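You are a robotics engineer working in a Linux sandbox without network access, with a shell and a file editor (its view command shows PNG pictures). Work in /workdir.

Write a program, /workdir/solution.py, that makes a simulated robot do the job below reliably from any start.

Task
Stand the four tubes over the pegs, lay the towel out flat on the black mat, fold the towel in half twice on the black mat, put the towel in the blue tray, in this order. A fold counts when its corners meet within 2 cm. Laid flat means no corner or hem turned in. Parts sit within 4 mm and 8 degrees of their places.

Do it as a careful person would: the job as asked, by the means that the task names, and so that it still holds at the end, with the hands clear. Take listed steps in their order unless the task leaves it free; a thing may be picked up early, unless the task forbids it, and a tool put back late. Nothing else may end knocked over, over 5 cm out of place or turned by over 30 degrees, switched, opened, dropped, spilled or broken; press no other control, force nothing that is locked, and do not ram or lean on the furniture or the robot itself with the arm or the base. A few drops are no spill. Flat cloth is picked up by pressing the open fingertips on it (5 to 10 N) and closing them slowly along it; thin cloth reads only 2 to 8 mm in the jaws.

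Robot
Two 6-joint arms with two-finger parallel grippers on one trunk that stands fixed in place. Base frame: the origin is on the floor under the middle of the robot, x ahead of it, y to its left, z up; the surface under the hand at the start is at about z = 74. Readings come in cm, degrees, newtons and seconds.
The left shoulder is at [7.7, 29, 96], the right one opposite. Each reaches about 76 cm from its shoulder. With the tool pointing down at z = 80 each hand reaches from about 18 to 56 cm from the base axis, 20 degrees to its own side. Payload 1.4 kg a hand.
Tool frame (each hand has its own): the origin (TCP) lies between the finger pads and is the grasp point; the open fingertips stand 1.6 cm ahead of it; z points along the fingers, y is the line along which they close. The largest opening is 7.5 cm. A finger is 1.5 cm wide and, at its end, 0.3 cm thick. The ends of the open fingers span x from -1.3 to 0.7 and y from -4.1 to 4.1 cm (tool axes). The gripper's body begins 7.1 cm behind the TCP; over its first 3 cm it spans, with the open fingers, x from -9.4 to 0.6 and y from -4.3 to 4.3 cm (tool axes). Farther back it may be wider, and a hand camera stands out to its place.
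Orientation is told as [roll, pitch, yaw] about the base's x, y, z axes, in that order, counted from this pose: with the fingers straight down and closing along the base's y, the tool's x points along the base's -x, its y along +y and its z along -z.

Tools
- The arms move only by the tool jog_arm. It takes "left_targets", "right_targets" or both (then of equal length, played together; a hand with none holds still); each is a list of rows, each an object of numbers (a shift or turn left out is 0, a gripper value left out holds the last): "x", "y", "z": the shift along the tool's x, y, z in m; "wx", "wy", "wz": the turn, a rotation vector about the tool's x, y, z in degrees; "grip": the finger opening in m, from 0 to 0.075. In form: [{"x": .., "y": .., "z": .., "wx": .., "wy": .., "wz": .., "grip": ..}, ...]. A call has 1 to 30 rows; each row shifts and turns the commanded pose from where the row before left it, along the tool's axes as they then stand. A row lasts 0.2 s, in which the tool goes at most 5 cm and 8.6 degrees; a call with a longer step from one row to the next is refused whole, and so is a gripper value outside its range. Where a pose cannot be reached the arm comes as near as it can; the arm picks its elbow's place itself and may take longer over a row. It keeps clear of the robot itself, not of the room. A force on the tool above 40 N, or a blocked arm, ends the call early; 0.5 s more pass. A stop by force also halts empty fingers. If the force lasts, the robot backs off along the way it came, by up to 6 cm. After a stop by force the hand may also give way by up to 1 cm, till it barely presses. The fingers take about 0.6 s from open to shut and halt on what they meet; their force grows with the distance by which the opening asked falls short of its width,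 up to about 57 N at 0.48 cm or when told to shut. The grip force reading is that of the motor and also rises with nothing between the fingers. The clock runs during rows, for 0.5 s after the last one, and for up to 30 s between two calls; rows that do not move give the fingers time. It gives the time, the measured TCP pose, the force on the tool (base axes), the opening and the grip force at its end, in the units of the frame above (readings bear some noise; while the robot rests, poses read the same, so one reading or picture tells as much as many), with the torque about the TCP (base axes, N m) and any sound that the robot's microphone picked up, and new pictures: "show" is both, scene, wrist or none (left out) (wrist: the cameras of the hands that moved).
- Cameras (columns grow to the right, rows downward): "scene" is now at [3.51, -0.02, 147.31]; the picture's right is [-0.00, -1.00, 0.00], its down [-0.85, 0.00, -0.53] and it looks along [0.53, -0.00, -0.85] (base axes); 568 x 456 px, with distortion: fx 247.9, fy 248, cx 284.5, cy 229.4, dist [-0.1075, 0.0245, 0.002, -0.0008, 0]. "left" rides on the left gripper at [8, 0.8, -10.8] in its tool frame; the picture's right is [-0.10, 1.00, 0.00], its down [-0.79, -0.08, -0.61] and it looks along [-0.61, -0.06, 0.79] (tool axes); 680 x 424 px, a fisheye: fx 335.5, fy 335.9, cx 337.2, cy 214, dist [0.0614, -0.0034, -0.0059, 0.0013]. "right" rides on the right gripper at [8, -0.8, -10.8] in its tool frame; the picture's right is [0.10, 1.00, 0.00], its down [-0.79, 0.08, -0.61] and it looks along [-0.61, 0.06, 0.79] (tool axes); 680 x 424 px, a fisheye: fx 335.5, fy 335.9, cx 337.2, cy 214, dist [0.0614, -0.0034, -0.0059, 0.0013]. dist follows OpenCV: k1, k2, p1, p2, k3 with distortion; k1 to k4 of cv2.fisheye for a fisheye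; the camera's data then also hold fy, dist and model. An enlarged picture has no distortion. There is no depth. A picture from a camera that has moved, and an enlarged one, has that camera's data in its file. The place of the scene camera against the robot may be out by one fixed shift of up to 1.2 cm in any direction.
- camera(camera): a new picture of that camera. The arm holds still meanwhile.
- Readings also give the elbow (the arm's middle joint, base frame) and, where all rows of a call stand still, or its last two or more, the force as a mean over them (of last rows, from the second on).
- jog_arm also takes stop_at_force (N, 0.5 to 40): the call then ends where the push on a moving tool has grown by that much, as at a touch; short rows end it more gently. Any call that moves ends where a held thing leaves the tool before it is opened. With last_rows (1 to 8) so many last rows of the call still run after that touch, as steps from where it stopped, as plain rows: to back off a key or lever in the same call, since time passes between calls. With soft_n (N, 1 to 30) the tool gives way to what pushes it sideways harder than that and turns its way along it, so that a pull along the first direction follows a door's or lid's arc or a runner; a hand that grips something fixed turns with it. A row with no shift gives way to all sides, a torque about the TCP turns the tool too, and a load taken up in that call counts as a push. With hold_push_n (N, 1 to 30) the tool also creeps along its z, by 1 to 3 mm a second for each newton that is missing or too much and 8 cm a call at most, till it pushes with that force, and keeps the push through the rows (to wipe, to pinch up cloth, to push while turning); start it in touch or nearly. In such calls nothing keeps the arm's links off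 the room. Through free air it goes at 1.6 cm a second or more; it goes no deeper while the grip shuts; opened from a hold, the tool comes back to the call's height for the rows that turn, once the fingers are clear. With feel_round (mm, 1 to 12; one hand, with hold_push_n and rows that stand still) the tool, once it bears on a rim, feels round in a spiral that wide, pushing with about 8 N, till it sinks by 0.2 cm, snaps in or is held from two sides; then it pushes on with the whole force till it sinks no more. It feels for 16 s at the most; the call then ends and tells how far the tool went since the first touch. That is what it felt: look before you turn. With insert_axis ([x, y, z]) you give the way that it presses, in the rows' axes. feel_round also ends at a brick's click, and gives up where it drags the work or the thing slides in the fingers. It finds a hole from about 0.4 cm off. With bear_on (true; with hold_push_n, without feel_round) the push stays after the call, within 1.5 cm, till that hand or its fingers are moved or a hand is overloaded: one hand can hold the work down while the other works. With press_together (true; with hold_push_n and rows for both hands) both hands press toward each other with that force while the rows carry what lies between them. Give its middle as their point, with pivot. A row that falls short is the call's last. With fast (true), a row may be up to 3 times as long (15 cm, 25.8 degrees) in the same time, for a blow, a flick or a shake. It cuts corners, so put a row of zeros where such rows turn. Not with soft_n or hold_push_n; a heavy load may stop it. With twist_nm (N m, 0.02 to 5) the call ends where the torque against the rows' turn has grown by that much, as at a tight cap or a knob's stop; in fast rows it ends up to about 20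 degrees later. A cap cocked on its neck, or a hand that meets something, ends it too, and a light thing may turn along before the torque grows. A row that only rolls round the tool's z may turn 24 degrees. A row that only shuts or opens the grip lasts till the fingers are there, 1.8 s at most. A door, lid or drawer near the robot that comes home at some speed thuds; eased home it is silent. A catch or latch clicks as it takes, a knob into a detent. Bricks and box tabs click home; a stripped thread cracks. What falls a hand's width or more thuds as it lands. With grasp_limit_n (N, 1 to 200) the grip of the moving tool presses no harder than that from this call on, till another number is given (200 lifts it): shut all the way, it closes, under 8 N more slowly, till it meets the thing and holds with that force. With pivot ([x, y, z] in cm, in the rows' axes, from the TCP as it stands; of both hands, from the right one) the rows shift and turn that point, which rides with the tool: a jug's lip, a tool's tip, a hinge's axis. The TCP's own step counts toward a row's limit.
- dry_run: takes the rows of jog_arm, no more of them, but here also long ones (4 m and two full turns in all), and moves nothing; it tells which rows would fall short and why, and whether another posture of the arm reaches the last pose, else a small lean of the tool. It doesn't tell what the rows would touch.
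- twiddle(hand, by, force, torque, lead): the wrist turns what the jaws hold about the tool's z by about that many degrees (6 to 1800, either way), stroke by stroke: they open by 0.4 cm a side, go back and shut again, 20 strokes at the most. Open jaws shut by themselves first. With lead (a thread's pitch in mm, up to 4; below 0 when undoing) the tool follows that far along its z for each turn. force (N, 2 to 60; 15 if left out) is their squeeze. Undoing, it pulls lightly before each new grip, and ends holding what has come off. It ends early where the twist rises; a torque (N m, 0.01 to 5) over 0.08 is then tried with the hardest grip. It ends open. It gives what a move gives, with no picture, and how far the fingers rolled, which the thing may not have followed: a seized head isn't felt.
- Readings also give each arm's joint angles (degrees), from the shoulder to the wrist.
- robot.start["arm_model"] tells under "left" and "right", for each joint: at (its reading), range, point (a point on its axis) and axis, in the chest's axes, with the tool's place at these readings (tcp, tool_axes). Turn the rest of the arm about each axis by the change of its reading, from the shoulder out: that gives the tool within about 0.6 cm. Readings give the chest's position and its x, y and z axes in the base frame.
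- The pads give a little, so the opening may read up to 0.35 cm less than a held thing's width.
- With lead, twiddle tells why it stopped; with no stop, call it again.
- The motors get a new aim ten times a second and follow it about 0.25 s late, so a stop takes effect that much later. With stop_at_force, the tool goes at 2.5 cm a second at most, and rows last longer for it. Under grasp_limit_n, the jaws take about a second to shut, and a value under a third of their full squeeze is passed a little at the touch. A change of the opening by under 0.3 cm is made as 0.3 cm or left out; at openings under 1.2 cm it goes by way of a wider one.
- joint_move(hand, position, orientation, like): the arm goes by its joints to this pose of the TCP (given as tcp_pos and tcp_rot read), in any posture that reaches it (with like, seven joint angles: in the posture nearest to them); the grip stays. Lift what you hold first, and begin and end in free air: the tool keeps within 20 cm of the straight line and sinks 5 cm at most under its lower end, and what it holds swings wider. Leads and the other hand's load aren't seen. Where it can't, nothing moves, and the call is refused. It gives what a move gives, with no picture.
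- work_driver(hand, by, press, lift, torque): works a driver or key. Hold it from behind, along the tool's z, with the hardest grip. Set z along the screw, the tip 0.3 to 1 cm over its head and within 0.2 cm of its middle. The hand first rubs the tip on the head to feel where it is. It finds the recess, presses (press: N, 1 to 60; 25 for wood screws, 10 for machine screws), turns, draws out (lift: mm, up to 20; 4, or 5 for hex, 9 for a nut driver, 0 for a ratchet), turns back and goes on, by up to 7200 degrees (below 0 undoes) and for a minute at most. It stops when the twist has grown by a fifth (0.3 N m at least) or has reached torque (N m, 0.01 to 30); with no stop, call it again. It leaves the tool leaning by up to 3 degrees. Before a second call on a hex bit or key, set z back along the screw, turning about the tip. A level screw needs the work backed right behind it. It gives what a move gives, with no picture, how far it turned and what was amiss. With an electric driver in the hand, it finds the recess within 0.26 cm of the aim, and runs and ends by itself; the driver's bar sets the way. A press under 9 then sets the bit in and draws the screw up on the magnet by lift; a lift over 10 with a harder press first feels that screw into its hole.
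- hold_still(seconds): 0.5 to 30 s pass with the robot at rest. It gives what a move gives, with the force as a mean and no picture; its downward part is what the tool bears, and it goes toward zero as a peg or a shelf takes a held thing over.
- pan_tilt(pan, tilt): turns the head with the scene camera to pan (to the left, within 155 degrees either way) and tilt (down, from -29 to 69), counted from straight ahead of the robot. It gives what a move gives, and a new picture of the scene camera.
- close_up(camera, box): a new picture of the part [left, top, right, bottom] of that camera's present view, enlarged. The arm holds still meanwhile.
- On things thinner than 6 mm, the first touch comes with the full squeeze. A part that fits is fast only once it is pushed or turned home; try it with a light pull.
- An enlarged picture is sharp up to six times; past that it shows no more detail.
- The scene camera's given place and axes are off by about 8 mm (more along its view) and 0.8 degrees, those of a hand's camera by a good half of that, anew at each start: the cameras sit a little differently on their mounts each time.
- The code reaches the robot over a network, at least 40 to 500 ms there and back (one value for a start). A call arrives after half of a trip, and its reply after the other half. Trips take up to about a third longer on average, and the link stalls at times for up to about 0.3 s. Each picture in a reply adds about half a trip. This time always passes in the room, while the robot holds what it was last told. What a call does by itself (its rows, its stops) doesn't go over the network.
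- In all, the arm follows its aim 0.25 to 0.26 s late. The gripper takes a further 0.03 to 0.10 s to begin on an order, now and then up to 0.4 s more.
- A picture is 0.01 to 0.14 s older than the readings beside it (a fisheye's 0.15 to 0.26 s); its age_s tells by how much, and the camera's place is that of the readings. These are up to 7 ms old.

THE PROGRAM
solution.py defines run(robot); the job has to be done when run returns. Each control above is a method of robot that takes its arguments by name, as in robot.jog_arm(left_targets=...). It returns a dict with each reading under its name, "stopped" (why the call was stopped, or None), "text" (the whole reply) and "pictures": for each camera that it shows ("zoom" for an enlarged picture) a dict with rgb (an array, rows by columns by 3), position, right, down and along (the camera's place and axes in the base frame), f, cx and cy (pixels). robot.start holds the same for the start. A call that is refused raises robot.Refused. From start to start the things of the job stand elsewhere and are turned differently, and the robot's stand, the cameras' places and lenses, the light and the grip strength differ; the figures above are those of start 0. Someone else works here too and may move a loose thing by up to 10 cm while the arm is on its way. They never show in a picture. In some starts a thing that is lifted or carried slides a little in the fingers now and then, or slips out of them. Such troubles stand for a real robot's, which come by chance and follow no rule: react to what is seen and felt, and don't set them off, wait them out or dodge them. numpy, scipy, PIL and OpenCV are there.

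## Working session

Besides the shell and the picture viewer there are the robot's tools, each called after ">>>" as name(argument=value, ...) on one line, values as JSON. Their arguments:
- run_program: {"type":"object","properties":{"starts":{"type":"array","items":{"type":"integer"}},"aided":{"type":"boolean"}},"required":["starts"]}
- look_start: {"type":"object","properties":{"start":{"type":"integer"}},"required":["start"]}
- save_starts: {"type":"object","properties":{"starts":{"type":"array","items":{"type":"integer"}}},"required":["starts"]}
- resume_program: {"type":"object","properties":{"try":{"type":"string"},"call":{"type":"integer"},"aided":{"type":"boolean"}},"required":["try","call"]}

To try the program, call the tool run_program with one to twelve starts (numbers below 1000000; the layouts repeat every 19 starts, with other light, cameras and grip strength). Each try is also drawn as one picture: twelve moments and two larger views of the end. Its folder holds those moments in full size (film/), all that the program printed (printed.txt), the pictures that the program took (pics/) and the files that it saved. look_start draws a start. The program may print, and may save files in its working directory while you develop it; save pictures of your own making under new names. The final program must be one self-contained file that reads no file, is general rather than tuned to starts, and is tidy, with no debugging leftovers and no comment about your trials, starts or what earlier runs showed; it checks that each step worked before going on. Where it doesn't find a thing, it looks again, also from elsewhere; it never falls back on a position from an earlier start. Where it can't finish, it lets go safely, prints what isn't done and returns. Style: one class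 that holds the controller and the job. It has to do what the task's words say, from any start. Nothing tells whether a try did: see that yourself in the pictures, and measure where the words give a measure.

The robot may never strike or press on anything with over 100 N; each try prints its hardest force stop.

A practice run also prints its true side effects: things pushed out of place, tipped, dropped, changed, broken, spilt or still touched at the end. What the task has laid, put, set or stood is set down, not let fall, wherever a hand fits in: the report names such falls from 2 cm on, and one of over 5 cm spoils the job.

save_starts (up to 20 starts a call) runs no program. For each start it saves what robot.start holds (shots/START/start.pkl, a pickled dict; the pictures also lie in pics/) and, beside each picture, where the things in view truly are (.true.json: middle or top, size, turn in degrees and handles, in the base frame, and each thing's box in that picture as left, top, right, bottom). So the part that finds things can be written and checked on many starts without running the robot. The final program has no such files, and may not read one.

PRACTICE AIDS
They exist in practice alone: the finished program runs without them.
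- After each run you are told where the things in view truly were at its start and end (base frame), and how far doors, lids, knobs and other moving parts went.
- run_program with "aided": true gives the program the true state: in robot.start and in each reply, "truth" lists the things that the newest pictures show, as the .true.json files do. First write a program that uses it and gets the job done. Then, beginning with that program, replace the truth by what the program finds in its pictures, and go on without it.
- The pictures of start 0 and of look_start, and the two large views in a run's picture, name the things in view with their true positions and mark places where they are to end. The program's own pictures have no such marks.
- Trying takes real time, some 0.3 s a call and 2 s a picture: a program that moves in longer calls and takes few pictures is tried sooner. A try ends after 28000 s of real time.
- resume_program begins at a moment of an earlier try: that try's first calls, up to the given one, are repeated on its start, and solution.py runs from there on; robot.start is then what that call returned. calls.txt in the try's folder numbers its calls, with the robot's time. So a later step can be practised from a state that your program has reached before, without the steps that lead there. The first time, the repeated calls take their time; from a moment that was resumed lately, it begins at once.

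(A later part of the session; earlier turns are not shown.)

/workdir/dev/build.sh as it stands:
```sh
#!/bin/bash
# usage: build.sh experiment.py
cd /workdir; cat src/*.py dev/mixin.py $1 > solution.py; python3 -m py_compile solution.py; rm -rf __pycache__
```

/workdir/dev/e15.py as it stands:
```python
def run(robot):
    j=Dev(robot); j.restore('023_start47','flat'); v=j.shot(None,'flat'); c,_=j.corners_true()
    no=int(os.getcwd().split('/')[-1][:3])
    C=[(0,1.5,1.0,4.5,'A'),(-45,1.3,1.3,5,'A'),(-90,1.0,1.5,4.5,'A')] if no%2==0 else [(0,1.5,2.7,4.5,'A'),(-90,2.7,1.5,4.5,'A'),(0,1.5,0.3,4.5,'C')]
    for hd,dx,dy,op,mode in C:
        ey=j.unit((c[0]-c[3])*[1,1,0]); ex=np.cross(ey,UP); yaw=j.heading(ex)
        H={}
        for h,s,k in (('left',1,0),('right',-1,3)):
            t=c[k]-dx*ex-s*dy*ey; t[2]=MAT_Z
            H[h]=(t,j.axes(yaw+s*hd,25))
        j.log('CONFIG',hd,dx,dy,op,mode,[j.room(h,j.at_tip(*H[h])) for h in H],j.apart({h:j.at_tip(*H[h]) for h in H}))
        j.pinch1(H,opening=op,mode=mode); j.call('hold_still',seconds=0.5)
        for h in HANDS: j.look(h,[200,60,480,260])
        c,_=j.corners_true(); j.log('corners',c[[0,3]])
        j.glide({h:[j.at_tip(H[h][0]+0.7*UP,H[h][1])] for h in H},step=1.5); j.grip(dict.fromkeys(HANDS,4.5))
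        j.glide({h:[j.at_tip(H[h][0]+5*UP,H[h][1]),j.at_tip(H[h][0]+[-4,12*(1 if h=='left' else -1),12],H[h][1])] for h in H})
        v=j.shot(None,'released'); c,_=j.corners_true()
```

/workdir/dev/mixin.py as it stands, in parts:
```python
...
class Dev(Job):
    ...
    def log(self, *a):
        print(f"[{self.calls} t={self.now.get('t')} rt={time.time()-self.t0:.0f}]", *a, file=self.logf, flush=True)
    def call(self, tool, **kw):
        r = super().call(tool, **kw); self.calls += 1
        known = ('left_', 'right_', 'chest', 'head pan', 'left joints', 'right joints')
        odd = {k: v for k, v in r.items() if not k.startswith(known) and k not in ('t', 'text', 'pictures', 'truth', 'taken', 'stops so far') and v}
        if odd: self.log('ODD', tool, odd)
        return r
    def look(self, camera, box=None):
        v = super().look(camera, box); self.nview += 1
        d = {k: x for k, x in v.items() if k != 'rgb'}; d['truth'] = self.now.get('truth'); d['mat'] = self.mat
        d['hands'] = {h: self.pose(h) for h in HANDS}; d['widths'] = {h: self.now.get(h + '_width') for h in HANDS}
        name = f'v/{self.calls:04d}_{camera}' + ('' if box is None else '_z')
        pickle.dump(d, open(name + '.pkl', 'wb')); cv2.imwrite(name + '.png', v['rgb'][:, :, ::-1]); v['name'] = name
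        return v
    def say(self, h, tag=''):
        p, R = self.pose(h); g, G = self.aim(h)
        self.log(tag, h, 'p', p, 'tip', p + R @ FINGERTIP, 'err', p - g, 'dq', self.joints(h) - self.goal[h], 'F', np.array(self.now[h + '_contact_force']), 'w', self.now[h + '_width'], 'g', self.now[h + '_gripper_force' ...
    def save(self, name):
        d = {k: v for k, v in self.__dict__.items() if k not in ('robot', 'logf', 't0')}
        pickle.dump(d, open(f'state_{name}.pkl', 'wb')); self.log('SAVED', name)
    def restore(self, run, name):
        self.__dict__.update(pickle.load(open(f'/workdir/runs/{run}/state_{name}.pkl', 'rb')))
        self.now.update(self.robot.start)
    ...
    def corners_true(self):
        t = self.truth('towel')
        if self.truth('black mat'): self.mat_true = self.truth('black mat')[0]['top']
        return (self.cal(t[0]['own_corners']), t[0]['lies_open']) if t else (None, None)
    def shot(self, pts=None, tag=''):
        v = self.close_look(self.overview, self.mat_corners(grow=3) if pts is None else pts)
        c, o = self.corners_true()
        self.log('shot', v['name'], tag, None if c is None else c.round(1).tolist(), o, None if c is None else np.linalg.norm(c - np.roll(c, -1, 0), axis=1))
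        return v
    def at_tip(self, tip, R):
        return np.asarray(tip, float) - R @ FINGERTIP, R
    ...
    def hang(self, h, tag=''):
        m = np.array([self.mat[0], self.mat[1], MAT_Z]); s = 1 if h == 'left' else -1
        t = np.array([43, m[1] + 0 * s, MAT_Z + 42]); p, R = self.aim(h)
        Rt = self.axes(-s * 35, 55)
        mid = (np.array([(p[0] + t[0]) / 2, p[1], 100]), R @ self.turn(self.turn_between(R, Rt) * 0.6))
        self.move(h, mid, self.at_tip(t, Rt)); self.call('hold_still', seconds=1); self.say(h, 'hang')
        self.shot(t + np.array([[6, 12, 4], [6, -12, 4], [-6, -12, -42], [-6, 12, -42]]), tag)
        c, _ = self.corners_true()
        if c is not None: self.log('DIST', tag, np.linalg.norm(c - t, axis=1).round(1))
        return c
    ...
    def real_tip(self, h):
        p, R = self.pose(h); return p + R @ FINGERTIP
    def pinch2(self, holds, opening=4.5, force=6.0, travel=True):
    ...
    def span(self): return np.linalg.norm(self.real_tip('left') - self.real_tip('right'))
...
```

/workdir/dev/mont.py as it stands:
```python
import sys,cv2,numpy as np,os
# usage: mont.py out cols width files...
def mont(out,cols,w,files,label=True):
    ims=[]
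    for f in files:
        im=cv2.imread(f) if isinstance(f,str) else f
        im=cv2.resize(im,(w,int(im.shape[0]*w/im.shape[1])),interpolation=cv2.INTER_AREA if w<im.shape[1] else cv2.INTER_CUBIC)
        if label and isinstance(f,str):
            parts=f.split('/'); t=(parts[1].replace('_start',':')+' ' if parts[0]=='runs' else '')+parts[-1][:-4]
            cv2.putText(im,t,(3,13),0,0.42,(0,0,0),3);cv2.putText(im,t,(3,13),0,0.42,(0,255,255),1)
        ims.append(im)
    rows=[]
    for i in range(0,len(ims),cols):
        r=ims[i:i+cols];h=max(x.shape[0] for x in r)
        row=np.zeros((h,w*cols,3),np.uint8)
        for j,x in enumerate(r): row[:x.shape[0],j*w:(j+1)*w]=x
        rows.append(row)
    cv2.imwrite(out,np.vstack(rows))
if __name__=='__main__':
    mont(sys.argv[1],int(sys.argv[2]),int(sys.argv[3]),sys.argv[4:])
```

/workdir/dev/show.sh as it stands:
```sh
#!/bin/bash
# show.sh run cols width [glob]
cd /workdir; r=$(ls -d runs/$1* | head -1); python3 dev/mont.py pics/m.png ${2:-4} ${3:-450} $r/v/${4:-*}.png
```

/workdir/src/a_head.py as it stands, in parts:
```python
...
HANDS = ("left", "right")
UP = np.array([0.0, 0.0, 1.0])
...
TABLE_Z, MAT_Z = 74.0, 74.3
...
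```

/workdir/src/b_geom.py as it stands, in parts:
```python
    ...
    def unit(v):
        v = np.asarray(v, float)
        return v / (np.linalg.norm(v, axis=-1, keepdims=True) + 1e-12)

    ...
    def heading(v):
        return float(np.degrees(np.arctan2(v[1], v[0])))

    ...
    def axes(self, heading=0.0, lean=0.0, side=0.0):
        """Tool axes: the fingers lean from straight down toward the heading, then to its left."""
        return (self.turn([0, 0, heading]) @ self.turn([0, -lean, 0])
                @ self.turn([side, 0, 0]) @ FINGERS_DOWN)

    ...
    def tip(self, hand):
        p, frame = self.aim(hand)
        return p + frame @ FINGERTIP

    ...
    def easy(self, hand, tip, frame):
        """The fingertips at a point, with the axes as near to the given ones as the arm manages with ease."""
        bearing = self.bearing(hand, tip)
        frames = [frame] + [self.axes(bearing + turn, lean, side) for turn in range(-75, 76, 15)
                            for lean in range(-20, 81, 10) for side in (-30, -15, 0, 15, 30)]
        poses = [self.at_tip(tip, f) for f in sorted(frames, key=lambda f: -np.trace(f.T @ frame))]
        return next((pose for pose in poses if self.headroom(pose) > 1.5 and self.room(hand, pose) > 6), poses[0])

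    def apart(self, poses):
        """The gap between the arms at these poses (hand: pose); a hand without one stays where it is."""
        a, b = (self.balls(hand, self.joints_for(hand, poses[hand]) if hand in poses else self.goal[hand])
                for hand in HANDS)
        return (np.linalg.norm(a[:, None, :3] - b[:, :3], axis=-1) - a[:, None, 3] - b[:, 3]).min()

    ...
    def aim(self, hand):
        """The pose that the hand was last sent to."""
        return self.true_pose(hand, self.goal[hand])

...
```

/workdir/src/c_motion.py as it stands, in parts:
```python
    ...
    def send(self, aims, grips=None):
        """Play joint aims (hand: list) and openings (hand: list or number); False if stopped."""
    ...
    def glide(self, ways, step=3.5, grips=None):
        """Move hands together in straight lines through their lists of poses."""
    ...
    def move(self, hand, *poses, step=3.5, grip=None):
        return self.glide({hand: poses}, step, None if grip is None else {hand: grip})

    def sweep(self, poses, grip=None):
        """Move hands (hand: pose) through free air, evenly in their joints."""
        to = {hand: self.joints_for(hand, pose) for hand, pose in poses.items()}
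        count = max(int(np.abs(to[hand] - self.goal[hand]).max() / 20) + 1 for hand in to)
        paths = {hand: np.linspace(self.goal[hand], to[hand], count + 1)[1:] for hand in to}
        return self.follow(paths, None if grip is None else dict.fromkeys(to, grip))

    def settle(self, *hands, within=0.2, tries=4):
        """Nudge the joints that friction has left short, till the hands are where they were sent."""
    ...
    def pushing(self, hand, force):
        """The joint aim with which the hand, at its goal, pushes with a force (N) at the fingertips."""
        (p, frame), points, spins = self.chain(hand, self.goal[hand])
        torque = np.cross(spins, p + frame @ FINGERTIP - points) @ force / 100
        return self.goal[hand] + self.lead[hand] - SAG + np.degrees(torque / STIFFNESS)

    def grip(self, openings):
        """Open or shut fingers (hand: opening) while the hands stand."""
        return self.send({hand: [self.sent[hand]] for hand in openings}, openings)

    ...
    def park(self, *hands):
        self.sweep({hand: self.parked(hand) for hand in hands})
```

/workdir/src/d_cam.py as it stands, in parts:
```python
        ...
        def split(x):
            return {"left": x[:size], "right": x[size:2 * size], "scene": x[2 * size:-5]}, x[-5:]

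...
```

View /workdir/pics/m.png

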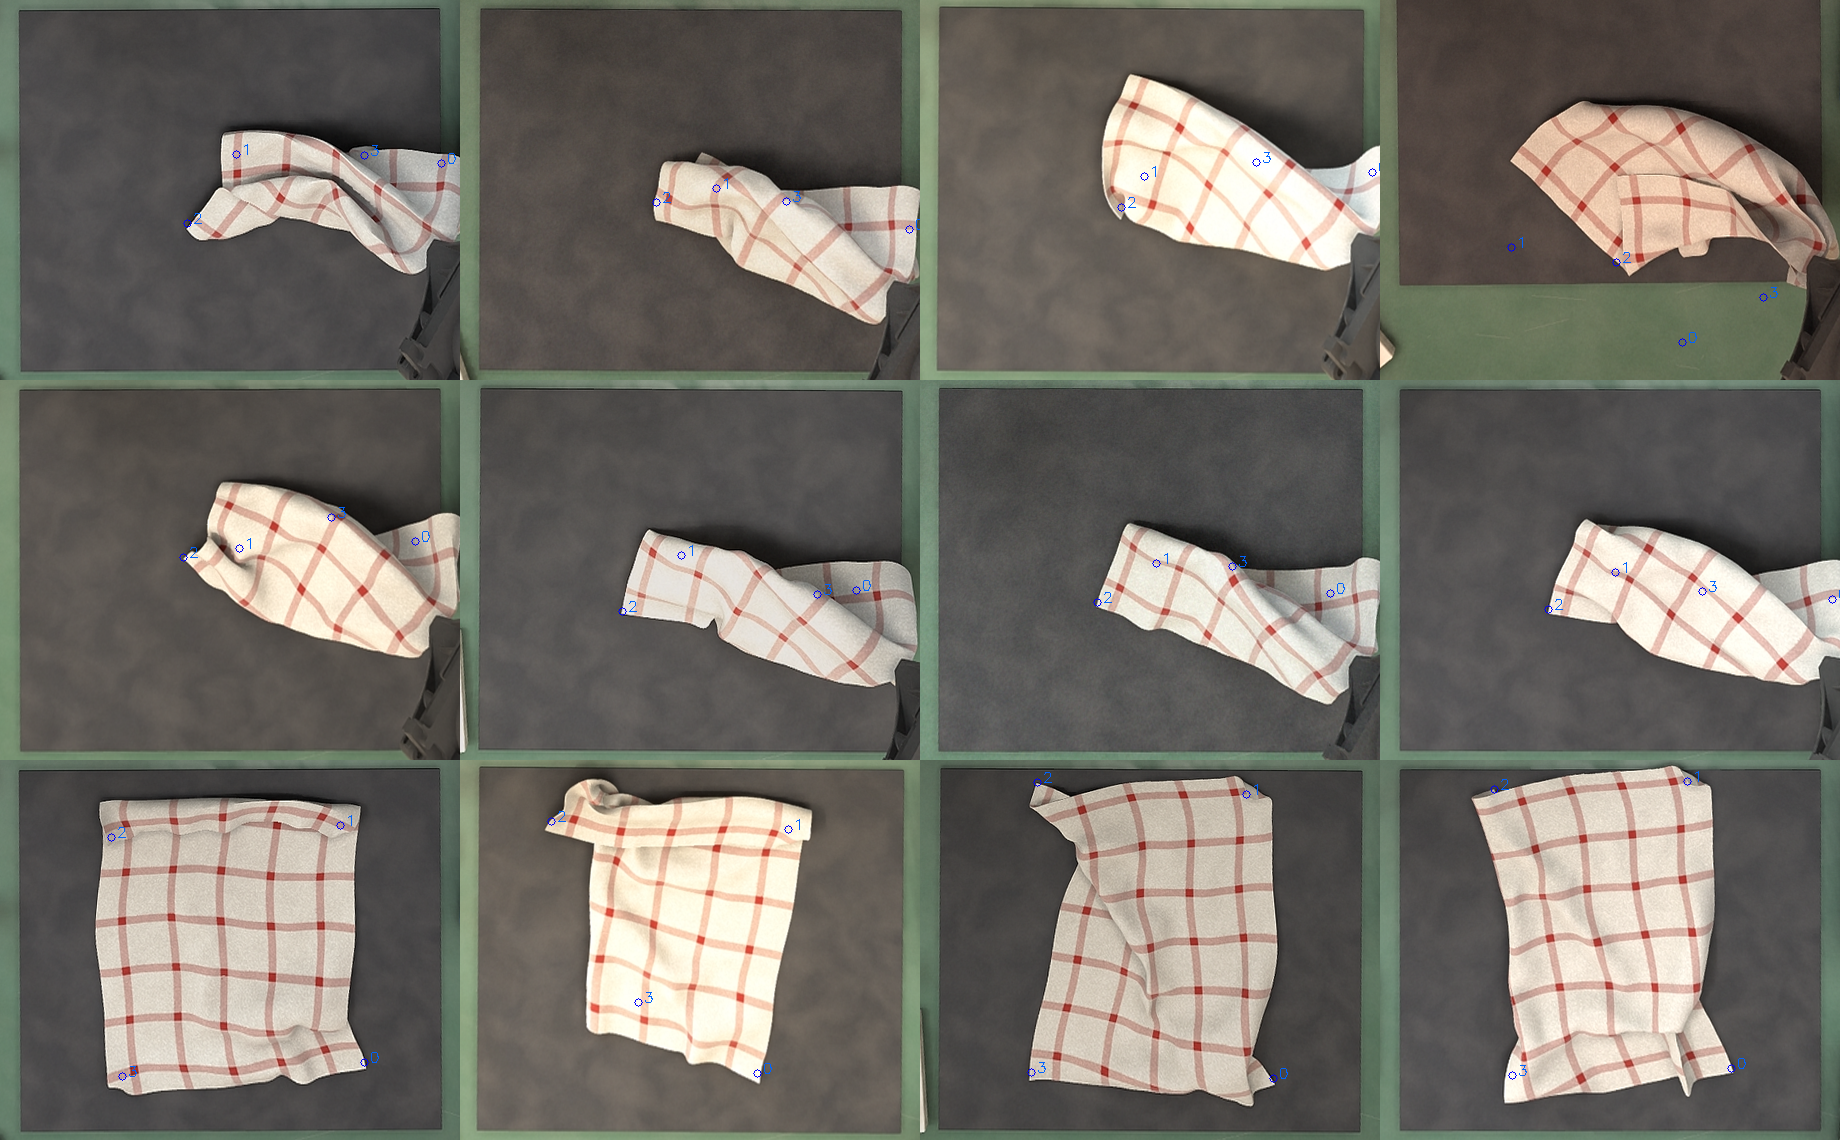

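```bash
cd /workdir; cat >> dev/mixin.py <<'EOF'
    def leave(self, hands, out, R=None):
        R = {h: self.aim(h)[1] for h in hands}; T = {h: self.tip(h) for h in hands}
        self.glide({h: [self.at_tip(T[h] + 0.5 * out[h] + 3 * UP, R[h]), self.easy(h, T[h] + 14 * UP, R[h])] for h in hands}); self.park(*hands)
EOF
cat > dev/e17.py <<'EOF'
S=dict(zip(HANDS,(1,-1)))
def far_pair(j,depth=0.75):
    c,_=j.corners_true(); k=np.argsort(-c[:,0])[:2]; k=k[np.argsort(-c[k,1])]
    ey=j.unit((c[k[0]]-c[k[1]])*[1,1,0]); ex=np.cross(ey,UP); yaw=j.heading(ex); H={}
    for h,s,i in (('left',1,k[0]),('right',-1,k[1])):
        u=j.unit(-ex-s*ey); H[h]=(np.r_[c[i,:2],MAT_Z]+depth*u,j.axes(yaw-s*45,40 if c[i,0]>60 else 30 if c[i,0]>55 else 20))
    return H,k
def run(robot):
    j=Dev(robot); j.restore('026_start40','pass2'); j.call('hold_still',seconds=15); v=j.shot(None,'waited'); c,_=j.corners_true()
    # iron corner 1
    u=j.unit([1,-1,0]); R=j.axes(-90,10); a=np.r_[c[1,:2],MAT_Z]+3.5*u
    j.sweep({'left':j.at_tip(a+8*UP,R)},grip=0); j.move('left',j.at_tip(a+1*UP,R)); j.settle('left'); j.move('left',j.at_tip(a+0.2*UP,R)); j.say('left','iron')
    j.move('left',j.at_tip(a+0.2*UP-6*u,R),step=1); j.say('left','ironed'); j.leave(['left'],{'left':-u}); j.shot(None,'ironed')
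    H,k=far_pair(j); j.pinch2(H); w=j.span(); j.log('span',w)
    T={h:j.tip(h) for h in HANDS}; R={h:j.aim(h)[1] for h in HANDS}
    j.glide({h:[j.at_tip(T[h]+[0,S[h]*3,0],R[h])] for h in HANDS},step=1); j.call('hold_still',seconds=1); j.log('span',j.span()); j.shot(None,'stretched')
    j.glide({h:[j.at_tip(j.real_tip(h)+[1,0,-1],R[h])] for h in HANDS},step=1); j.log('span',j.span())
    j.grip(dict.fromkeys(HANDS,4.5)); j.leave(HANDS,{h:j.unit([1,S[h],0]) for h in HANDS}); j.shot(None,'released'); j.save('flat')
    H,k=far_pair(j); c,_=j.corners_true(); j.pinch2(H); near=np.argsort(c[:,0])[:2]; near=near[np.argsort(-c[near,1])]
    W={}
    for h,i in zip(HANDS,near):
        a=j.tip(h)*[1,1,0]+MAT_Z*UP; b=np.r_[c[i,:2],MAT_Z]+1.0*j.unit([1,-S[h],0]); L=np.linalg.norm(b-a)
        W[h]=[j.easy(h,a+(b-a)*f+z*UP,j.axes(-S[h]*hd,ln)) for f,z,hd,ln in ((.2,.2*L+1,-0+55,35),(.45,.42*L,80,35),(.55,.42*L,100,30),(.8,.18*L+2,120,15),(1,1.5,130,5))]
    j.glide(W,step=2.5); j.settle(*HANDS); j.shot(None,'folded held'); j.grip(dict.fromkeys(HANDS,4.5)); j.leave(HANDS,{h:j.unit([-1,S[h],0]) for h in HANDS}); j.shot(None,'fold1'); j.save('fold1')
EOF
dev/build.sh dev/e17.py; head -5 runs/026_start43/log.txt | cut -c1-200
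```

```text
[57 t=75.2 rt=90] SAVED cal
[62 t=85.5 rt=98] shut 77 left p [58.   40.3  79.34] tip [58.58 40.41 77.86] err [0.52 0.16 0.84] dq [ 0.09 -0.89 -0.08 -0.55 -0.06 -0.04] F [0.3 0.5 5.4] w 0.0 g 42.4
[69 t=92.5 rt=108] shut 76.2 left p [58.46 39.82 79.26] tip [59.06 39.91 77.78] err [ 0.98 -0.31  1.55] dq [-0.21 -1.44 -0.59 -0.28 -0.96 -0.34] F [-1.8  0.3  7. ] w 0.0 g 42.1
[73 t=96.9 rt=116] shut 75.4 left p [58.78 40.31 78.98] tip [59.4  40.43 77.51] err [1.3  0.18 2.08] dq [-0.   -1.73 -1.14 -0.24 -0.26  0.06] F [-0.4 -0.3  7.9] w 0.0 g 42.3
[79 t=103.7 rt=131] shut 74.7 left p [58.   40.09 77.09] tip [58.29 40.15 75.52] err [ 0.25 -0.1   0.81] dq [-0.19 -0.85 -0.18  0.36  0.11 -0.07] F [9.8 2.3 6.9] w 0.3 g 55.5
```

>>> resume_program(try="026_start40", call=114, aided=true)

```text
start 40: the program ran to its end; ended at 290 s after 42 calls; force stops 0; side effects: none; picture: runs/027_start40/film.png
truly, at the start (base frame, cm): peg drainer middle [73.7, -27.7, 76.5], turned 117.0 degrees; rinsed tube middle [43.6, -26.2, 77.3], turned -38.0 degrees; rinsed tube middle [42.5, -32.7, 77.3], turned 111.0 degrees; rinsed tube middle [42.1, -38.9, 77.3], turned 159.0 degrees; rinsed tube middle [30.5, -29.0, 77.3], turned 176.0 degrees; towel middle [66.2, 34.8, 75.9], its own corners [[62.0, 40.4, 77.2], [60.7, 26.2, 74.5], [74.0, 25.8, 74.5], [73.8, 42.9, 74.8]], 30% lying open; black mat top [48.0, -1.5, 74.3], turned -90.0 degrees; tray top [38.2, 33.1, 74.4], turned -96.0 degrees; blue tray middle [38.2, 33.1, 75.1], turned -96.0 degrees
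truly, at the end (base frame, cm): peg drainer middle [73.7, -27.7, 76.5], turned 117.0 degrees; rinsed tube middle [43.6, -26.2, 77.3], turned -38.0 degrees; rinsed tube middle [42.5, -32.7, 77.3], turned 111.0 degrees; rinsed tube middle [42.1, -38.9, 77.3], turned 159.0 degrees; rinsed tube middle [30.5, -29.0, 77.3], turned 176.0 degrees; towel middle [37.4, -5.5, 74.9], its own corners [[34.6, 5.6, 75.4], [32.3, 8.6, 75.1], [33.0, -16.5, 74.4], [34.8, -15.7, 76.7]], 44% lying open; black mat top [48.0, -1.5, 74.3], turned -90.0 degrees; tray top [38.2, 33.1, 74.4], turned -96.0 degrees; blue tray middle [38.2, 33.1, 75.1], turned -96.0 degrees
```

```bash
cd /workdir; cat runs/027*/log.txt | cut -c1-240; dev/show.sh 027 3 600
```

```text
[116 t=214.4 rt=7] shot v/0116_scene_z waited [[63.8, 10.4, 75.5], [31.7, 7.4, 75.1], [32.0, -17.3, 74.4], [62.3, -12.3, 74.4]] 0.96 [32.22 24.71 30.78 22.78]
[120 t=221.7 rt=10] iron left p [34.18  5.09 76.19] tip [34.18  4.81 74.61] err [-0.03 -0.12  0.11] dq [-0.15 -0.23  0.08 -0.04 -0.1   0.36] F [-0.6  0.7  2.8] w 0.0 g 39.1
[121 t=224.1 rt=13] ironed left p [29.86  9.74 76.07] tip [29.85  9.47 74.5 ] err [-0.12  0.29 -0.  ] dq [ 0.21 -0.42  0.74 -0.24 -0.05  0.62] F [ 1.7 -3.6 -3.9] w 0.0 g 39.9
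[124 t=229.3 rt=16] shot v/0124_scene_z ironed [[63.8, 10.4, 75.5], [30.8, 8.2, 75.1], [32.0, -17.3, 74.4], [62.3, -12.3, 74.4]] 0.97 [33.06 25.53 30.78 22.78]
[130 t=239.7 rt=25] shut left p [61.58  9.75 75.64] tip [62.19  8.93 74.41] err [-1.   -0.91  0.11] dq [-0.48 -0.2  -0.22  1.98 -2.05 -0.99] F [-5.   0.8 12.7] w 0.18 g 50.8
[130 t=239.7 rt=25] shut right p [ 60.11 -11.18  75.7 ] tip [ 60.83 -10.44  74.47] err [-0.97  1.26  0.17] dq [ 0.68 -0.39  0.18  1.23  2.35  1.49] F [-7.1 -1.9 12.5] w 0.23 g 51.1
[131 t=241.4 rt=28] PINCH ['left', 'right'] True [0.16, 0.23]
[131 t=241.4 rt=28] span 19.044330874729607
[133 t=244.7 rt=33] span 21.493727931337496
[134 t=244.7 rt=34] shot v/0134_scene_z stretched [[62.2, 8.9, 78.0], [31.2, 8.2, 75.1], [32.3, -17.0, 74.4], [60.6, -10.5, 76.8]] 0.92 [31.14 25.23 29.19 19.51]
[135 t=246.6 rt=36] span 20.215774231255374
[139 t=254.1 rt=43] shot v/0139_scene_z released [[64.9, 11.7, 75.0], [32.2, 8.7, 75.1], [32.9, -16.3, 74.4], [62.7, -10.8, 74.4]] 0.96 [32.82 25.01 30.37 22.63]
[139 t=254.1 rt=43] SAVED flat
[145 t=269.6 rt=62] shut left p [62.45 11.28 75.63] tip [63.03 10.45 74.39] err [-1.23 -0.72  0.11] dq [-0.34 -0.28 -0.28  2.9  -2.   -1.17] F [-7.7  2.6 11.4] w 0.18 g 50.9
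[145 t=269.6 rt=62] shut right p [60.79 -9.95 75.65] tip [61.54 -9.24 74.43] err [-0.67  0.95  0.13] dq [ 0.34 -0.17 -0.03  0.85  2.29  1.34] F [-9.6 -1.2 12.3] w 0.4 g 7.5
[146 t=271.5 rt=66] PINCH ['left', 'right'] True [0.18, 0.25]
[152 t=280.5 rt=88] shot v/0152_scene_z folded held [[32.4, 4.8, 76.2], [32.4, 8.7, 75.2], [33.1, -16.2, 74.4], [34.8, -13.1, 75.8]] 0.39 [ 4.03 24.92  3.85 18.06]
[156 t=289.5 rt=97] shot v/0156_scene_z fold1 [[34.6, 5.8, 75.4], [32.3, 8.8, 75.1], [33.2, -16.3, 74.4], [35.0, -15.5, 76.7]] 0.44 [ 3.79 25.12  3.03 21.34]
[156 t=289.5 rt=97] SAVED fold1
```

View /workdir/pics/m.png

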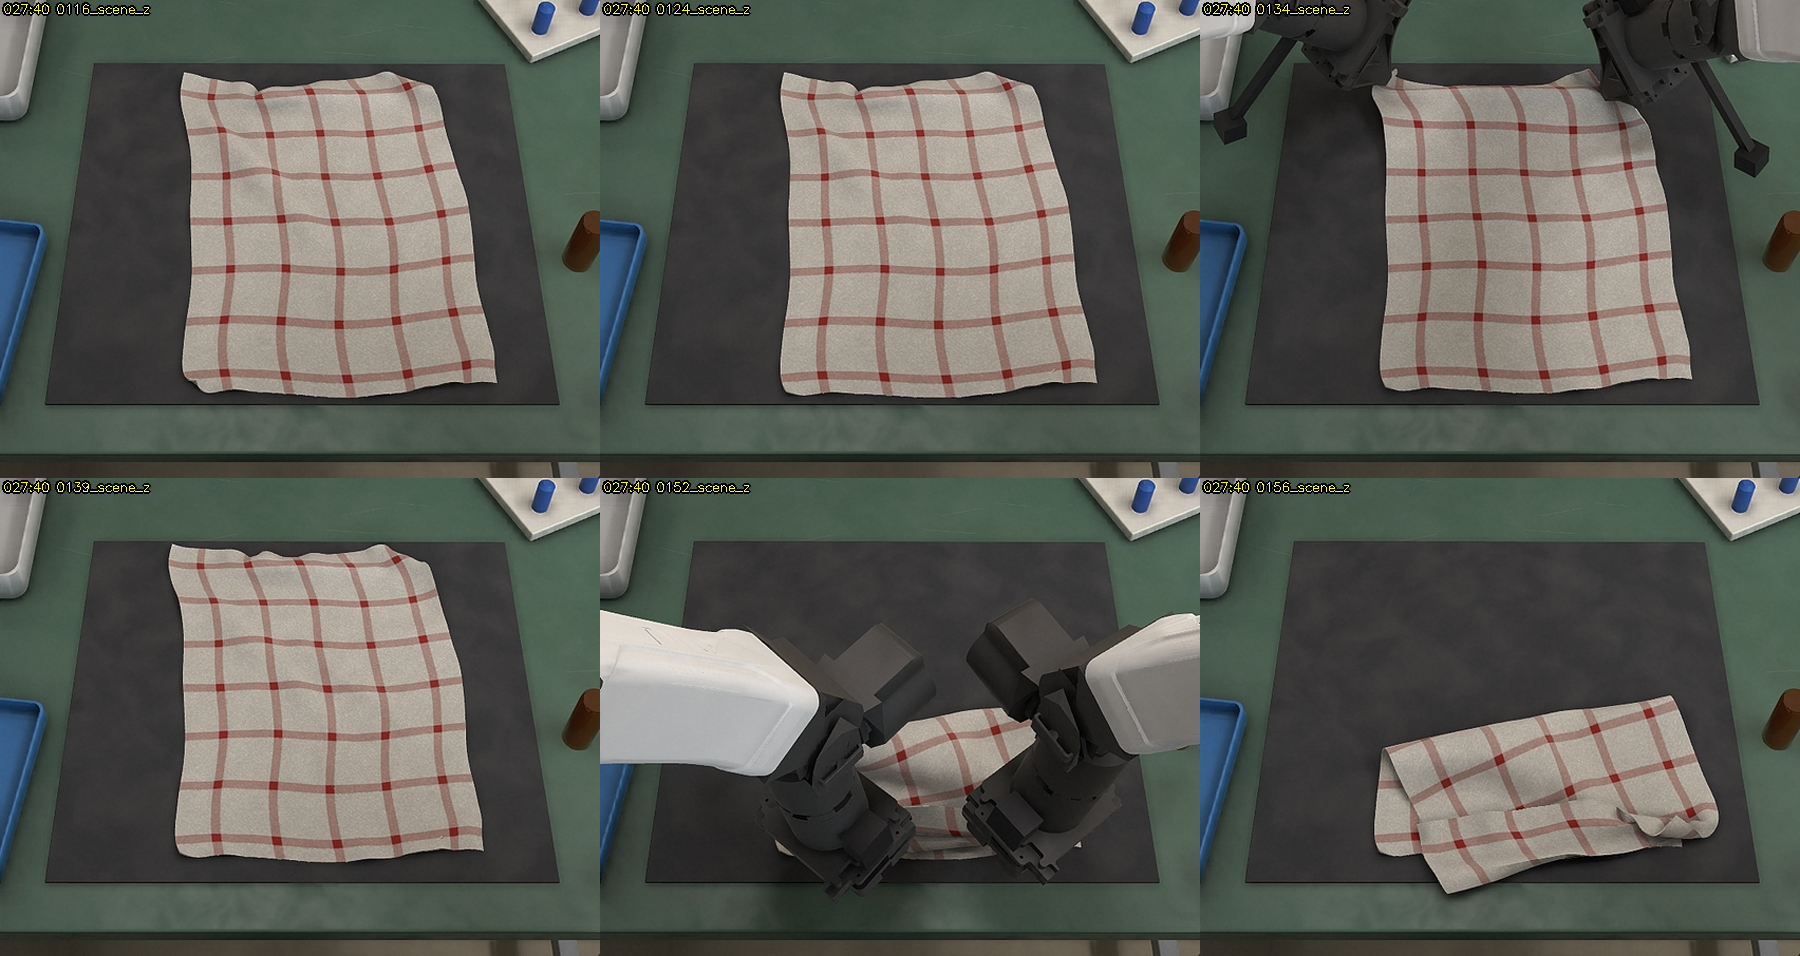

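```bash
cd /workdir; cat > dev/e18.py <<'EOF'
S=dict(zip(HANDS,(1,-1)))
# heading, centre dx, dy inside, opening, release
V=[((45,2.1,2.1,4.0,'press'),(-45,1.95,1.95,3.5,'press')),
   ((45,2.1,2.1,4.0,'air'),(-45,1.95,1.95,3.5,'air')),
   ((0,1.2,2.55,3.5,'press'),(-90,2.55,1.2,3.5,'press')),
   ((-45,0.2,0.2,3.0,'air'),(-45,0.2,0.2,3.0,'air')),
   ((-45,0.65,0.65,3.0,'air'),(-45,0.65,0.65,3.0,'air')),
   ((-90,0.3,1.0,3.0,'air'),(0,1.0,0.3,3.0,'air'))]
def run(robot):
    j=Dev(robot); j.restore('023_start47','flat'); j.look('scene'); c,_=j.corners_true()
    no=int(os.getcwd().split('/')[-1][:3]); var=dict(zip(HANDS,V[(no-28)%len(V)]))
    ey=j.unit((c[0]-c[3])*[1,1,0]); ex=np.cross(ey,UP); yaw=j.heading(ex); H={}
    for h,k in (('left',0),('right',3)):
        hd,dx,dy,op,rel=var[h]; t=c[k]-dx*ex-S[h]*dy*ey; t[2]=MAT_Z; H[h]=(t,j.axes(yaw+S[h]*hd,25))
    j.log('CONFIG',var,j.apart({h:j.at_tip(*H[h]) for h in H}))
    op=var['left'][3]; j.pinch2(H,opening=op); T={h:j.tip(h)-3*UP for h in HANDS}; R={h:j.aim(h)[1] for h in HANDS}
    P=lambda d,w=0:{h:[j.at_tip(T[h]+d+[0,S[h]*w,0],R[h])] for h in HANDS}
    j.glide(P(np.array([-7,0,12]),0.8)); j.call('hold_still',seconds=0.5)
    for h in HANDS: j.look(h,[200,40,480,240])
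    if var['left'][4]=='air': j.glide(P(2.5*UP,0.3),step=2.5); j.grip(dict.fromkeys(HANDS,4.5))
    else:
        j.glide(P(1.0*UP,0.3),step=2.5); j.glide(P(0*UP),step=0.7); j.send({h:[j.pushing(h,-5*UP)]*2 for h in HANDS}); j.grip(dict.fromkeys(HANDS,op+0.5))
    j.glide({h:[j.at_tip(T[h]+5*UP,R[h]),j.at_tip(T[h]+[-4,14*S[h],14],R[h])] for h in H}); j.call('hold_still',seconds=0.5)
    j.shot(np.array([[60,20,74],[60,-12,74],[44,20,74],[44,-12,74]]),'released')
EOF
dev/build.sh dev/e18.py
```

```text
(no output)
```

>>> resume_program(try="023_start47", call=115, aided=true)

```text
start 47: the program ran to its end; ended at 223 s after 20 calls; force stops 0; side effects: none; picture: runs/028_start47/film.png
truly, at the start (base frame, cm): peg drainer middle [50.0, -26.0, 76.5], turned -90.0 degrees; rinsed tube middle [41.2, -34.0, 77.3], turned 91.0 degrees; rinsed tube middle [51.0, -35.9, 77.3], turned 35.0 degrees; rinsed tube middle [28.5, -21.5, 77.3], turned -97.0 degrees; rinsed tube middle [35.5, -31.8, 77.3], turned -23.0 degrees; towel middle [60.1, 36.0, 75.9], its own corners [[56.2, 41.8, 77.2], [54.0, 27.8, 74.5], [67.3, 26.5, 74.5], [68.1, 43.6, 74.8]], 30% lying open; black mat top [43.0, 3.5, 74.3], turned -90.0 degrees; tray top [34.5, 38.0, 74.4], turned -90.0 degrees; blue tray middle [34.5, 38.0, 75.1], turned -90.0 degrees
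truly, at the end (base frame, cm): peg drainer middle [50.0, -26.0, 76.5], turned -90.0 degrees; rinsed tube middle [41.2, -34.0, 77.3], turned 91.0 degrees; rinsed tube middle [51.0, -35.9, 77.3], turned 35.0 degrees; rinsed tube middle [28.5, -21.5, 77.3], turned -97.0 degrees; rinsed tube middle [35.5, -31.8, 77.3], turned -23.0 degrees; towel middle [39.9, 4.3, 74.7], its own corners [[54.8, 16.9, 75.7], [33.8, 14.1, 74.5], [31.2, -6.5, 75.3], [53.8, -8.2, 74.4]], 78% lying open; black mat top [43.0, 3.5, 74.3], turned -90.0 degrees; tray top [34.5, 38.0, 74.4], turned -90.0 degrees; low tub middle [60.4, 35.8, 76.0], turned -94.0 degrees; blue tray middle [34.5, 38.0, 75.1], turned -90.0 degrees
```

>>> resume_program(try="023_start47", call=115, aided=true)

```text
start 47: the program ran to its end; ended at 220 s after 18 calls; force stops 0; side effects: none; picture: runs/029_start47/film.png
truly, at the start (base frame, cm): peg drainer middle [50.0, -26.0, 76.5], turned -90.0 degrees; rinsed tube middle [41.2, -34.0, 77.3], turned 91.0 degrees; rinsed tube middle [51.0, -35.9, 77.3], turned 35.0 degrees; rinsed tube middle [28.5, -21.5, 77.3], turned -97.0 degrees; rinsed tube middle [35.5, -31.8, 77.3], turned -23.0 degrees; towel middle [60.1, 36.0, 75.9], its own corners [[56.2, 41.8, 77.2], [54.0, 27.8, 74.5], [67.3, 26.5, 74.5], [68.1, 43.6, 74.8]], 30% lying open; black mat top [43.0, 3.5, 74.3], turned -90.0 degrees; tray top [34.5, 38.0, 74.4], turned -90.0 degrees; blue tray middle [34.5, 38.0, 75.1], turned -90.0 degrees
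truly, at the end (base frame, cm): peg drainer middle [50.0, -26.0, 76.5], turned -90.0 degrees; rinsed tube middle [41.2, -34.0, 77.3], turned 91.0 degrees; rinsed tube middle [51.0, -35.9, 77.3], turned 35.0 degrees; rinsed tube middle [28.5, -21.5, 77.3], turned -97.0 degrees; rinsed tube middle [35.5, -31.8, 77.3], turned -23.0 degrees; towel middle [40.1, 4.3, 74.7], its own corners [[56.3, 15.7, 76.2], [33.7, 14.2, 74.5], [31.3, -6.5, 75.3], [54.3, -8.2, 74.4]], 79% lying open; black mat top [43.0, 3.5, 74.3], turned -90.0 degrees; tray top [34.5, 38.0, 74.4], turned -90.0 degrees; low tub middle [60.4, 35.8, 76.0], turned -94.0 degrees; blue tray middle [34.5, 38.0, 75.1], turned -90.0 degrees
```

>>> resume_program(try="023_start47", call=115, aided=true)

```text
start 47: the program ran to its end; ended at 219 s after 20 calls; force stops 0; side effects: none; picture: runs/030_start47/film.png
truly, at the start (base frame, cm): peg drainer middle [50.0, -26.0, 76.5], turned -90.0 degrees; rinsed tube middle [41.2, -34.0, 77.3], turned 91.0 degrees; rinsed tube middle [51.0, -35.9, 77.3], turned 35.0 degrees; rinsed tube middle [28.5, -21.5, 77.3], turned -97.0 degrees; rinsed tube middle [35.5, -31.8, 77.3], turned -23.0 degrees; towel middle [60.1, 36.0, 75.9], its own corners [[56.2, 41.8, 77.2], [54.0, 27.8, 74.5], [67.3, 26.5, 74.5], [68.1, 43.6, 74.8]], 30% lying open; black mat top [43.0, 3.5, 74.3], turned -90.0 degrees; tray top [34.5, 38.0, 74.4], turned -90.0 degrees; blue tray middle [34.5, 38.0, 75.1], turned -90.0 degrees
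truly, at the end (base frame, cm): peg drainer middle [50.0, -26.0, 76.5], turned -90.0 degrees; rinsed tube middle [41.2, -34.0, 77.3], turned 91.0 degrees; rinsed tube middle [51.0, -35.9, 77.3], turned 35.0 degrees; rinsed tube middle [28.5, -21.5, 77.3], turned -97.0 degrees; rinsed tube middle [35.5, -31.8, 77.3], turned -23.0 degrees; towel middle [40.0, 4.4, 74.7], its own corners [[56.9, 15.6, 74.8], [33.2, 14.2, 74.5], [32.0, -6.5, 75.3], [54.1, -8.8, 74.4]], 79% lying open; black mat top [43.0, 3.5, 74.3], turned -90.0 degrees; tray top [34.5, 38.0, 74.4], turned -90.0 degrees; low tub middle [60.4, 35.8, 76.0], turned -94.0 degrees; blue tray middle [34.5, 38.0, 75.1], turned -90.0 degrees
```

>>> resume_program(try="023_start47", call=115, aided=true)

```text
start 47: the program ran to its end; ended at 216 s after 18 calls; force stops 0; side effects: none; picture: runs/031_start47/film.png
truly, at the start (base frame, cm): peg drainer middle [50.0, -26.0, 76.5], turned -90.0 degrees; rinsed tube middle [41.2, -34.0, 77.3], turned 91.0 degrees; rinsed tube middle [51.0, -35.9, 77.3], turned 35.0 degrees; rinsed tube middle [28.5, -21.5, 77.3], turned -97.0 degrees; rinsed tube middle [35.5, -31.8, 77.3], turned -23.0 degrees; towel middle [60.1, 36.0, 75.9], its own corners [[56.2, 41.8, 77.2], [54.0, 27.8, 74.5], [67.3, 26.5, 74.5], [68.1, 43.6, 74.8]], 30% lying open; black mat top [43.0, 3.5, 74.3], turned -90.0 degrees; tray top [34.5, 38.0, 74.4], turned -90.0 degrees; blue tray middle [34.5, 38.0, 75.1], turned -90.0 degrees
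truly, at the end (base frame, cm): peg drainer middle [50.0, -26.0, 76.5], turned -90.0 degrees; rinsed tube middle [41.2, -34.0, 77.3], turned 91.0 degrees; rinsed tube middle [51.0, -35.9, 77.3], turned 35.0 degrees; rinsed tube middle [28.5, -21.5, 77.3], turned -97.0 degrees; rinsed tube middle [35.5, -31.8, 77.3], turned -23.0 degrees; towel middle [39.9, 4.8, 74.7], its own corners [[57.3, 16.3, 75.5], [33.5, 14.6, 74.5], [31.1, -6.2, 75.3], [54.6, -8.3, 75.0]], 82% lying open; black mat top [43.0, 3.5, 74.3], turned -90.0 degrees; tray top [34.5, 38.0, 74.4], turned -90.0 degrees; low tub middle [60.4, 35.8, 76.0], turned -94.0 degrees; blue tray middle [34.5, 38.0, 75.1], turned -90.0 degrees
```

>>> resume_program(try="023_start47", call=115, aided=true)

```text
start 47: the program ran to its end; ended at 216 s after 18 calls; force stops 0; side effects: none; picture: runs/032_start47/film.png
truly, at the start (base frame, cm): peg drainer middle [50.0, -26.0, 76.5], turned -90.0 degrees; rinsed tube middle [41.2, -34.0, 77.3], turned 91.0 degrees; rinsed tube middle [51.0, -35.9, 77.3], turned 35.0 degrees; rinsed tube middle [28.5, -21.5, 77.3], turned -97.0 degrees; rinsed tube middle [35.5, -31.8, 77.3], turned -23.0 degrees; towel middle [60.1, 36.0, 75.9], its own corners [[56.2, 41.8, 77.2], [54.0, 27.8, 74.5], [67.3, 26.5, 74.5], [68.1, 43.6, 74.8]], 30% lying open; black mat top [43.0, 3.5, 74.3], turned -90.0 degrees; tray top [34.5, 38.0, 74.4], turned -90.0 degrees; blue tray middle [34.5, 38.0, 75.1], turned -90.0 degrees
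truly, at the end (base frame, cm): peg drainer middle [50.0, -26.0, 76.5], turned -90.0 degrees; rinsed tube middle [41.2, -34.0, 77.3], turned 91.0 degrees; rinsed tube middle [51.0, -35.9, 77.3], turned 35.0 degrees; rinsed tube middle [28.5, -21.5, 77.3], turned -97.0 degrees; rinsed tube middle [35.5, -31.8, 77.3], turned -23.0 degrees; towel middle [40.4, 4.6, 74.7], its own corners [[57.9, 15.8, 74.9], [34.2, 14.4, 74.5], [31.1, -6.3, 74.9], [54.6, -8.0, 75.4]], 81% lying open; black mat top [43.0, 3.5, 74.3], turned -90.0 degrees; tray top [34.5, 38.0, 74.4], turned -90.0 degrees; low tub middle [60.4, 35.8, 76.0], turned -94.0 degrees; blue tray middle [34.5, 38.0, 75.1], turned -90.0 degrees
```

>>> resume_program(try="023_start47", call=115, aided=true)

```text
start 47: the program ran to its end; ended at 216 s after 18 calls; force stops 0; side effects: none; picture: runs/033_start47/film.png
truly, at the start (base frame, cm): peg drainer middle [50.0, -26.0, 76.5], turned -90.0 degrees; rinsed tube middle [41.2, -34.0, 77.3], turned 91.0 degrees; rinsed tube middle [51.0, -35.9, 77.3], turned 35.0 degrees; rinsed tube middle [28.5, -21.5, 77.3], turned -97.0 degrees; rinsed tube middle [35.5, -31.8, 77.3], turned -23.0 degrees; towel middle [60.1, 36.0, 75.9], its own corners [[56.2, 41.8, 77.2], [54.0, 27.8, 74.5], [67.3, 26.5, 74.5], [68.1, 43.6, 74.8]], 30% lying open; black mat top [43.0, 3.5, 74.3], turned -90.0 degrees; tray top [34.5, 38.0, 74.4], turned -90.0 degrees; blue tray middle [34.5, 38.0, 75.1], turned -90.0 degrees
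truly, at the end (base frame, cm): peg drainer middle [50.0, -26.0, 76.5], turned -90.0 degrees; rinsed tube middle [41.2, -34.0, 77.3], turned 91.0 degrees; rinsed tube middle [51.0, -35.9, 77.3], turned 35.0 degrees; rinsed tube middle [28.5, -21.5, 77.3], turned -97.0 degrees; rinsed tube middle [35.5, -31.8, 77.3], turned -23.0 degrees; towel middle [39.9, 4.3, 74.7], its own corners [[57.0, 16.6, 75.1], [33.2, 14.0, 74.5], [31.3, -6.4, 75.1], [55.1, -8.8, 74.8]], 82% lying open; black mat top [43.0, 3.5, 74.3], turned -90.0 degrees; tray top [34.5, 38.0, 74.4], turned -90.0 degrees; low tub middle [60.4, 35.8, 76.0], turned -94.0 degrees; blue tray middle [34.5, 38.0, 75.1], turned -90.0 degrees
```

```bash
cd /workdir; cat runs/0{28,29,30,31,32,33}*/log.txt | grep -E "CONFIG|PINCH|ODD|shot" | cut -c1-200; python3 dev/mont.py pics/m.png 6 320 runs/0{28,29,30,31,32,33}*/v/*_z.png
```

```text
[116 t=193.4 rt=1] CONFIG {'left': (45, 2.1, 2.1, 4.0, 'press'), 'right': (-45, 1.95, 1.95, 3.5, 'press')} 4.7194166932168455
[124 t=210.3 rt=20] PINCH ['left', 'right'] True [0.32, 0.17]
[135 t=222.9 rt=42] shot v/0135_scene_z released [[54.2, 17.0, 75.7], [33.2, 14.2, 74.5], [30.6, -6.4, 75.3], [53.2, -8.1, 74.4]] 0.78 [21.22 20.78 22.68 25.15]
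[116 t=193.4 rt=1] CONFIG {'left': (45, 2.1, 2.1, 4.0, 'air'), 'right': (-45, 1.95, 1.95, 3.5, 'air')} 4.7194166932168455
[124 t=210.4 rt=20] PINCH ['left', 'right'] True [0.29, 0.22]
[133 t=220.2 rt=36] shot v/0133_scene_z released [[55.7, 15.8, 76.2], [33.1, 14.3, 74.5], [30.7, -6.4, 75.3], [53.7, -8.1, 74.4]] 0.79 [22.71 20.85 23.08 24.05]
[116 t=193.4 rt=1] CONFIG {'left': (0, 1.2, 2.55, 3.5, 'press'), 'right': (-90, 2.55, 1.2, 3.5, 'press')} 7.208827055796745
[124 t=206.3 rt=16] PINCH ['left', 'right'] True [0.2, 0.21]
[135 t=219.0 rt=42] shot v/0135_scene_z released [[56.3, 15.7, 74.8], [32.6, 14.3, 74.5], [31.4, -6.4, 75.3], [53.5, -8.7, 74.4]] 0.79 [23.74 20.75 22.24 24.56]
[116 t=193.4 rt=1] CONFIG {'left': (-45, 0.2, 0.2, 3.0, 'air'), 'right': (-45, 0.2, 0.2, 3.0, 'air')} 10.733141660962964
[124 t=206.0 rt=18] PINCH ['left', 'right'] False [0.14, 0.06]
[133 t=216.2 rt=36] shot v/0133_scene_z released [[56.7, 16.4, 75.5], [32.9, 14.7, 74.5], [30.5, -6.1, 75.3], [54.0, -8.2, 75.0]] 0.82 [23.88 20.95 23.6  24.75]
[116 t=193.4 rt=1] CONFIG {'left': (-45, 0.65, 0.65, 3.0, 'air'), 'right': (-45, 0.65, 0.65, 3.0, 'air')} 9.829089898242131
[124 t=205.3 rt=18] PINCH ['left', 'right'] True [0.15, 0.15]
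[133 t=216.2 rt=43] shot v/0133_scene_z released [[57.3, 15.9, 74.9], [33.6, 14.5, 74.5], [30.5, -6.2, 74.9], [54.0, -7.9, 75.4]] 0.81 [23.74 20.93 23.57 24.03]
[116 t=193.4 rt=1] CONFIG {'left': (-90, 0.3, 1.0, 3.0, 'air'), 'right': (0, 1.0, 0.3, 3.0, 'air')} 9.634830674963947
[124 t=205.7 rt=20] PINCH ['left', 'right'] True [0.15, 0.14]
[133 t=215.4 rt=40] shot v/0133_scene_z released [[56.4, 16.7, 75.1], [32.6, 14.1, 74.5], [30.7, -6.3, 75.1], [54.5, -8.7, 74.8]] 0.82 [23.95 20.5  23.92 25.47]
```

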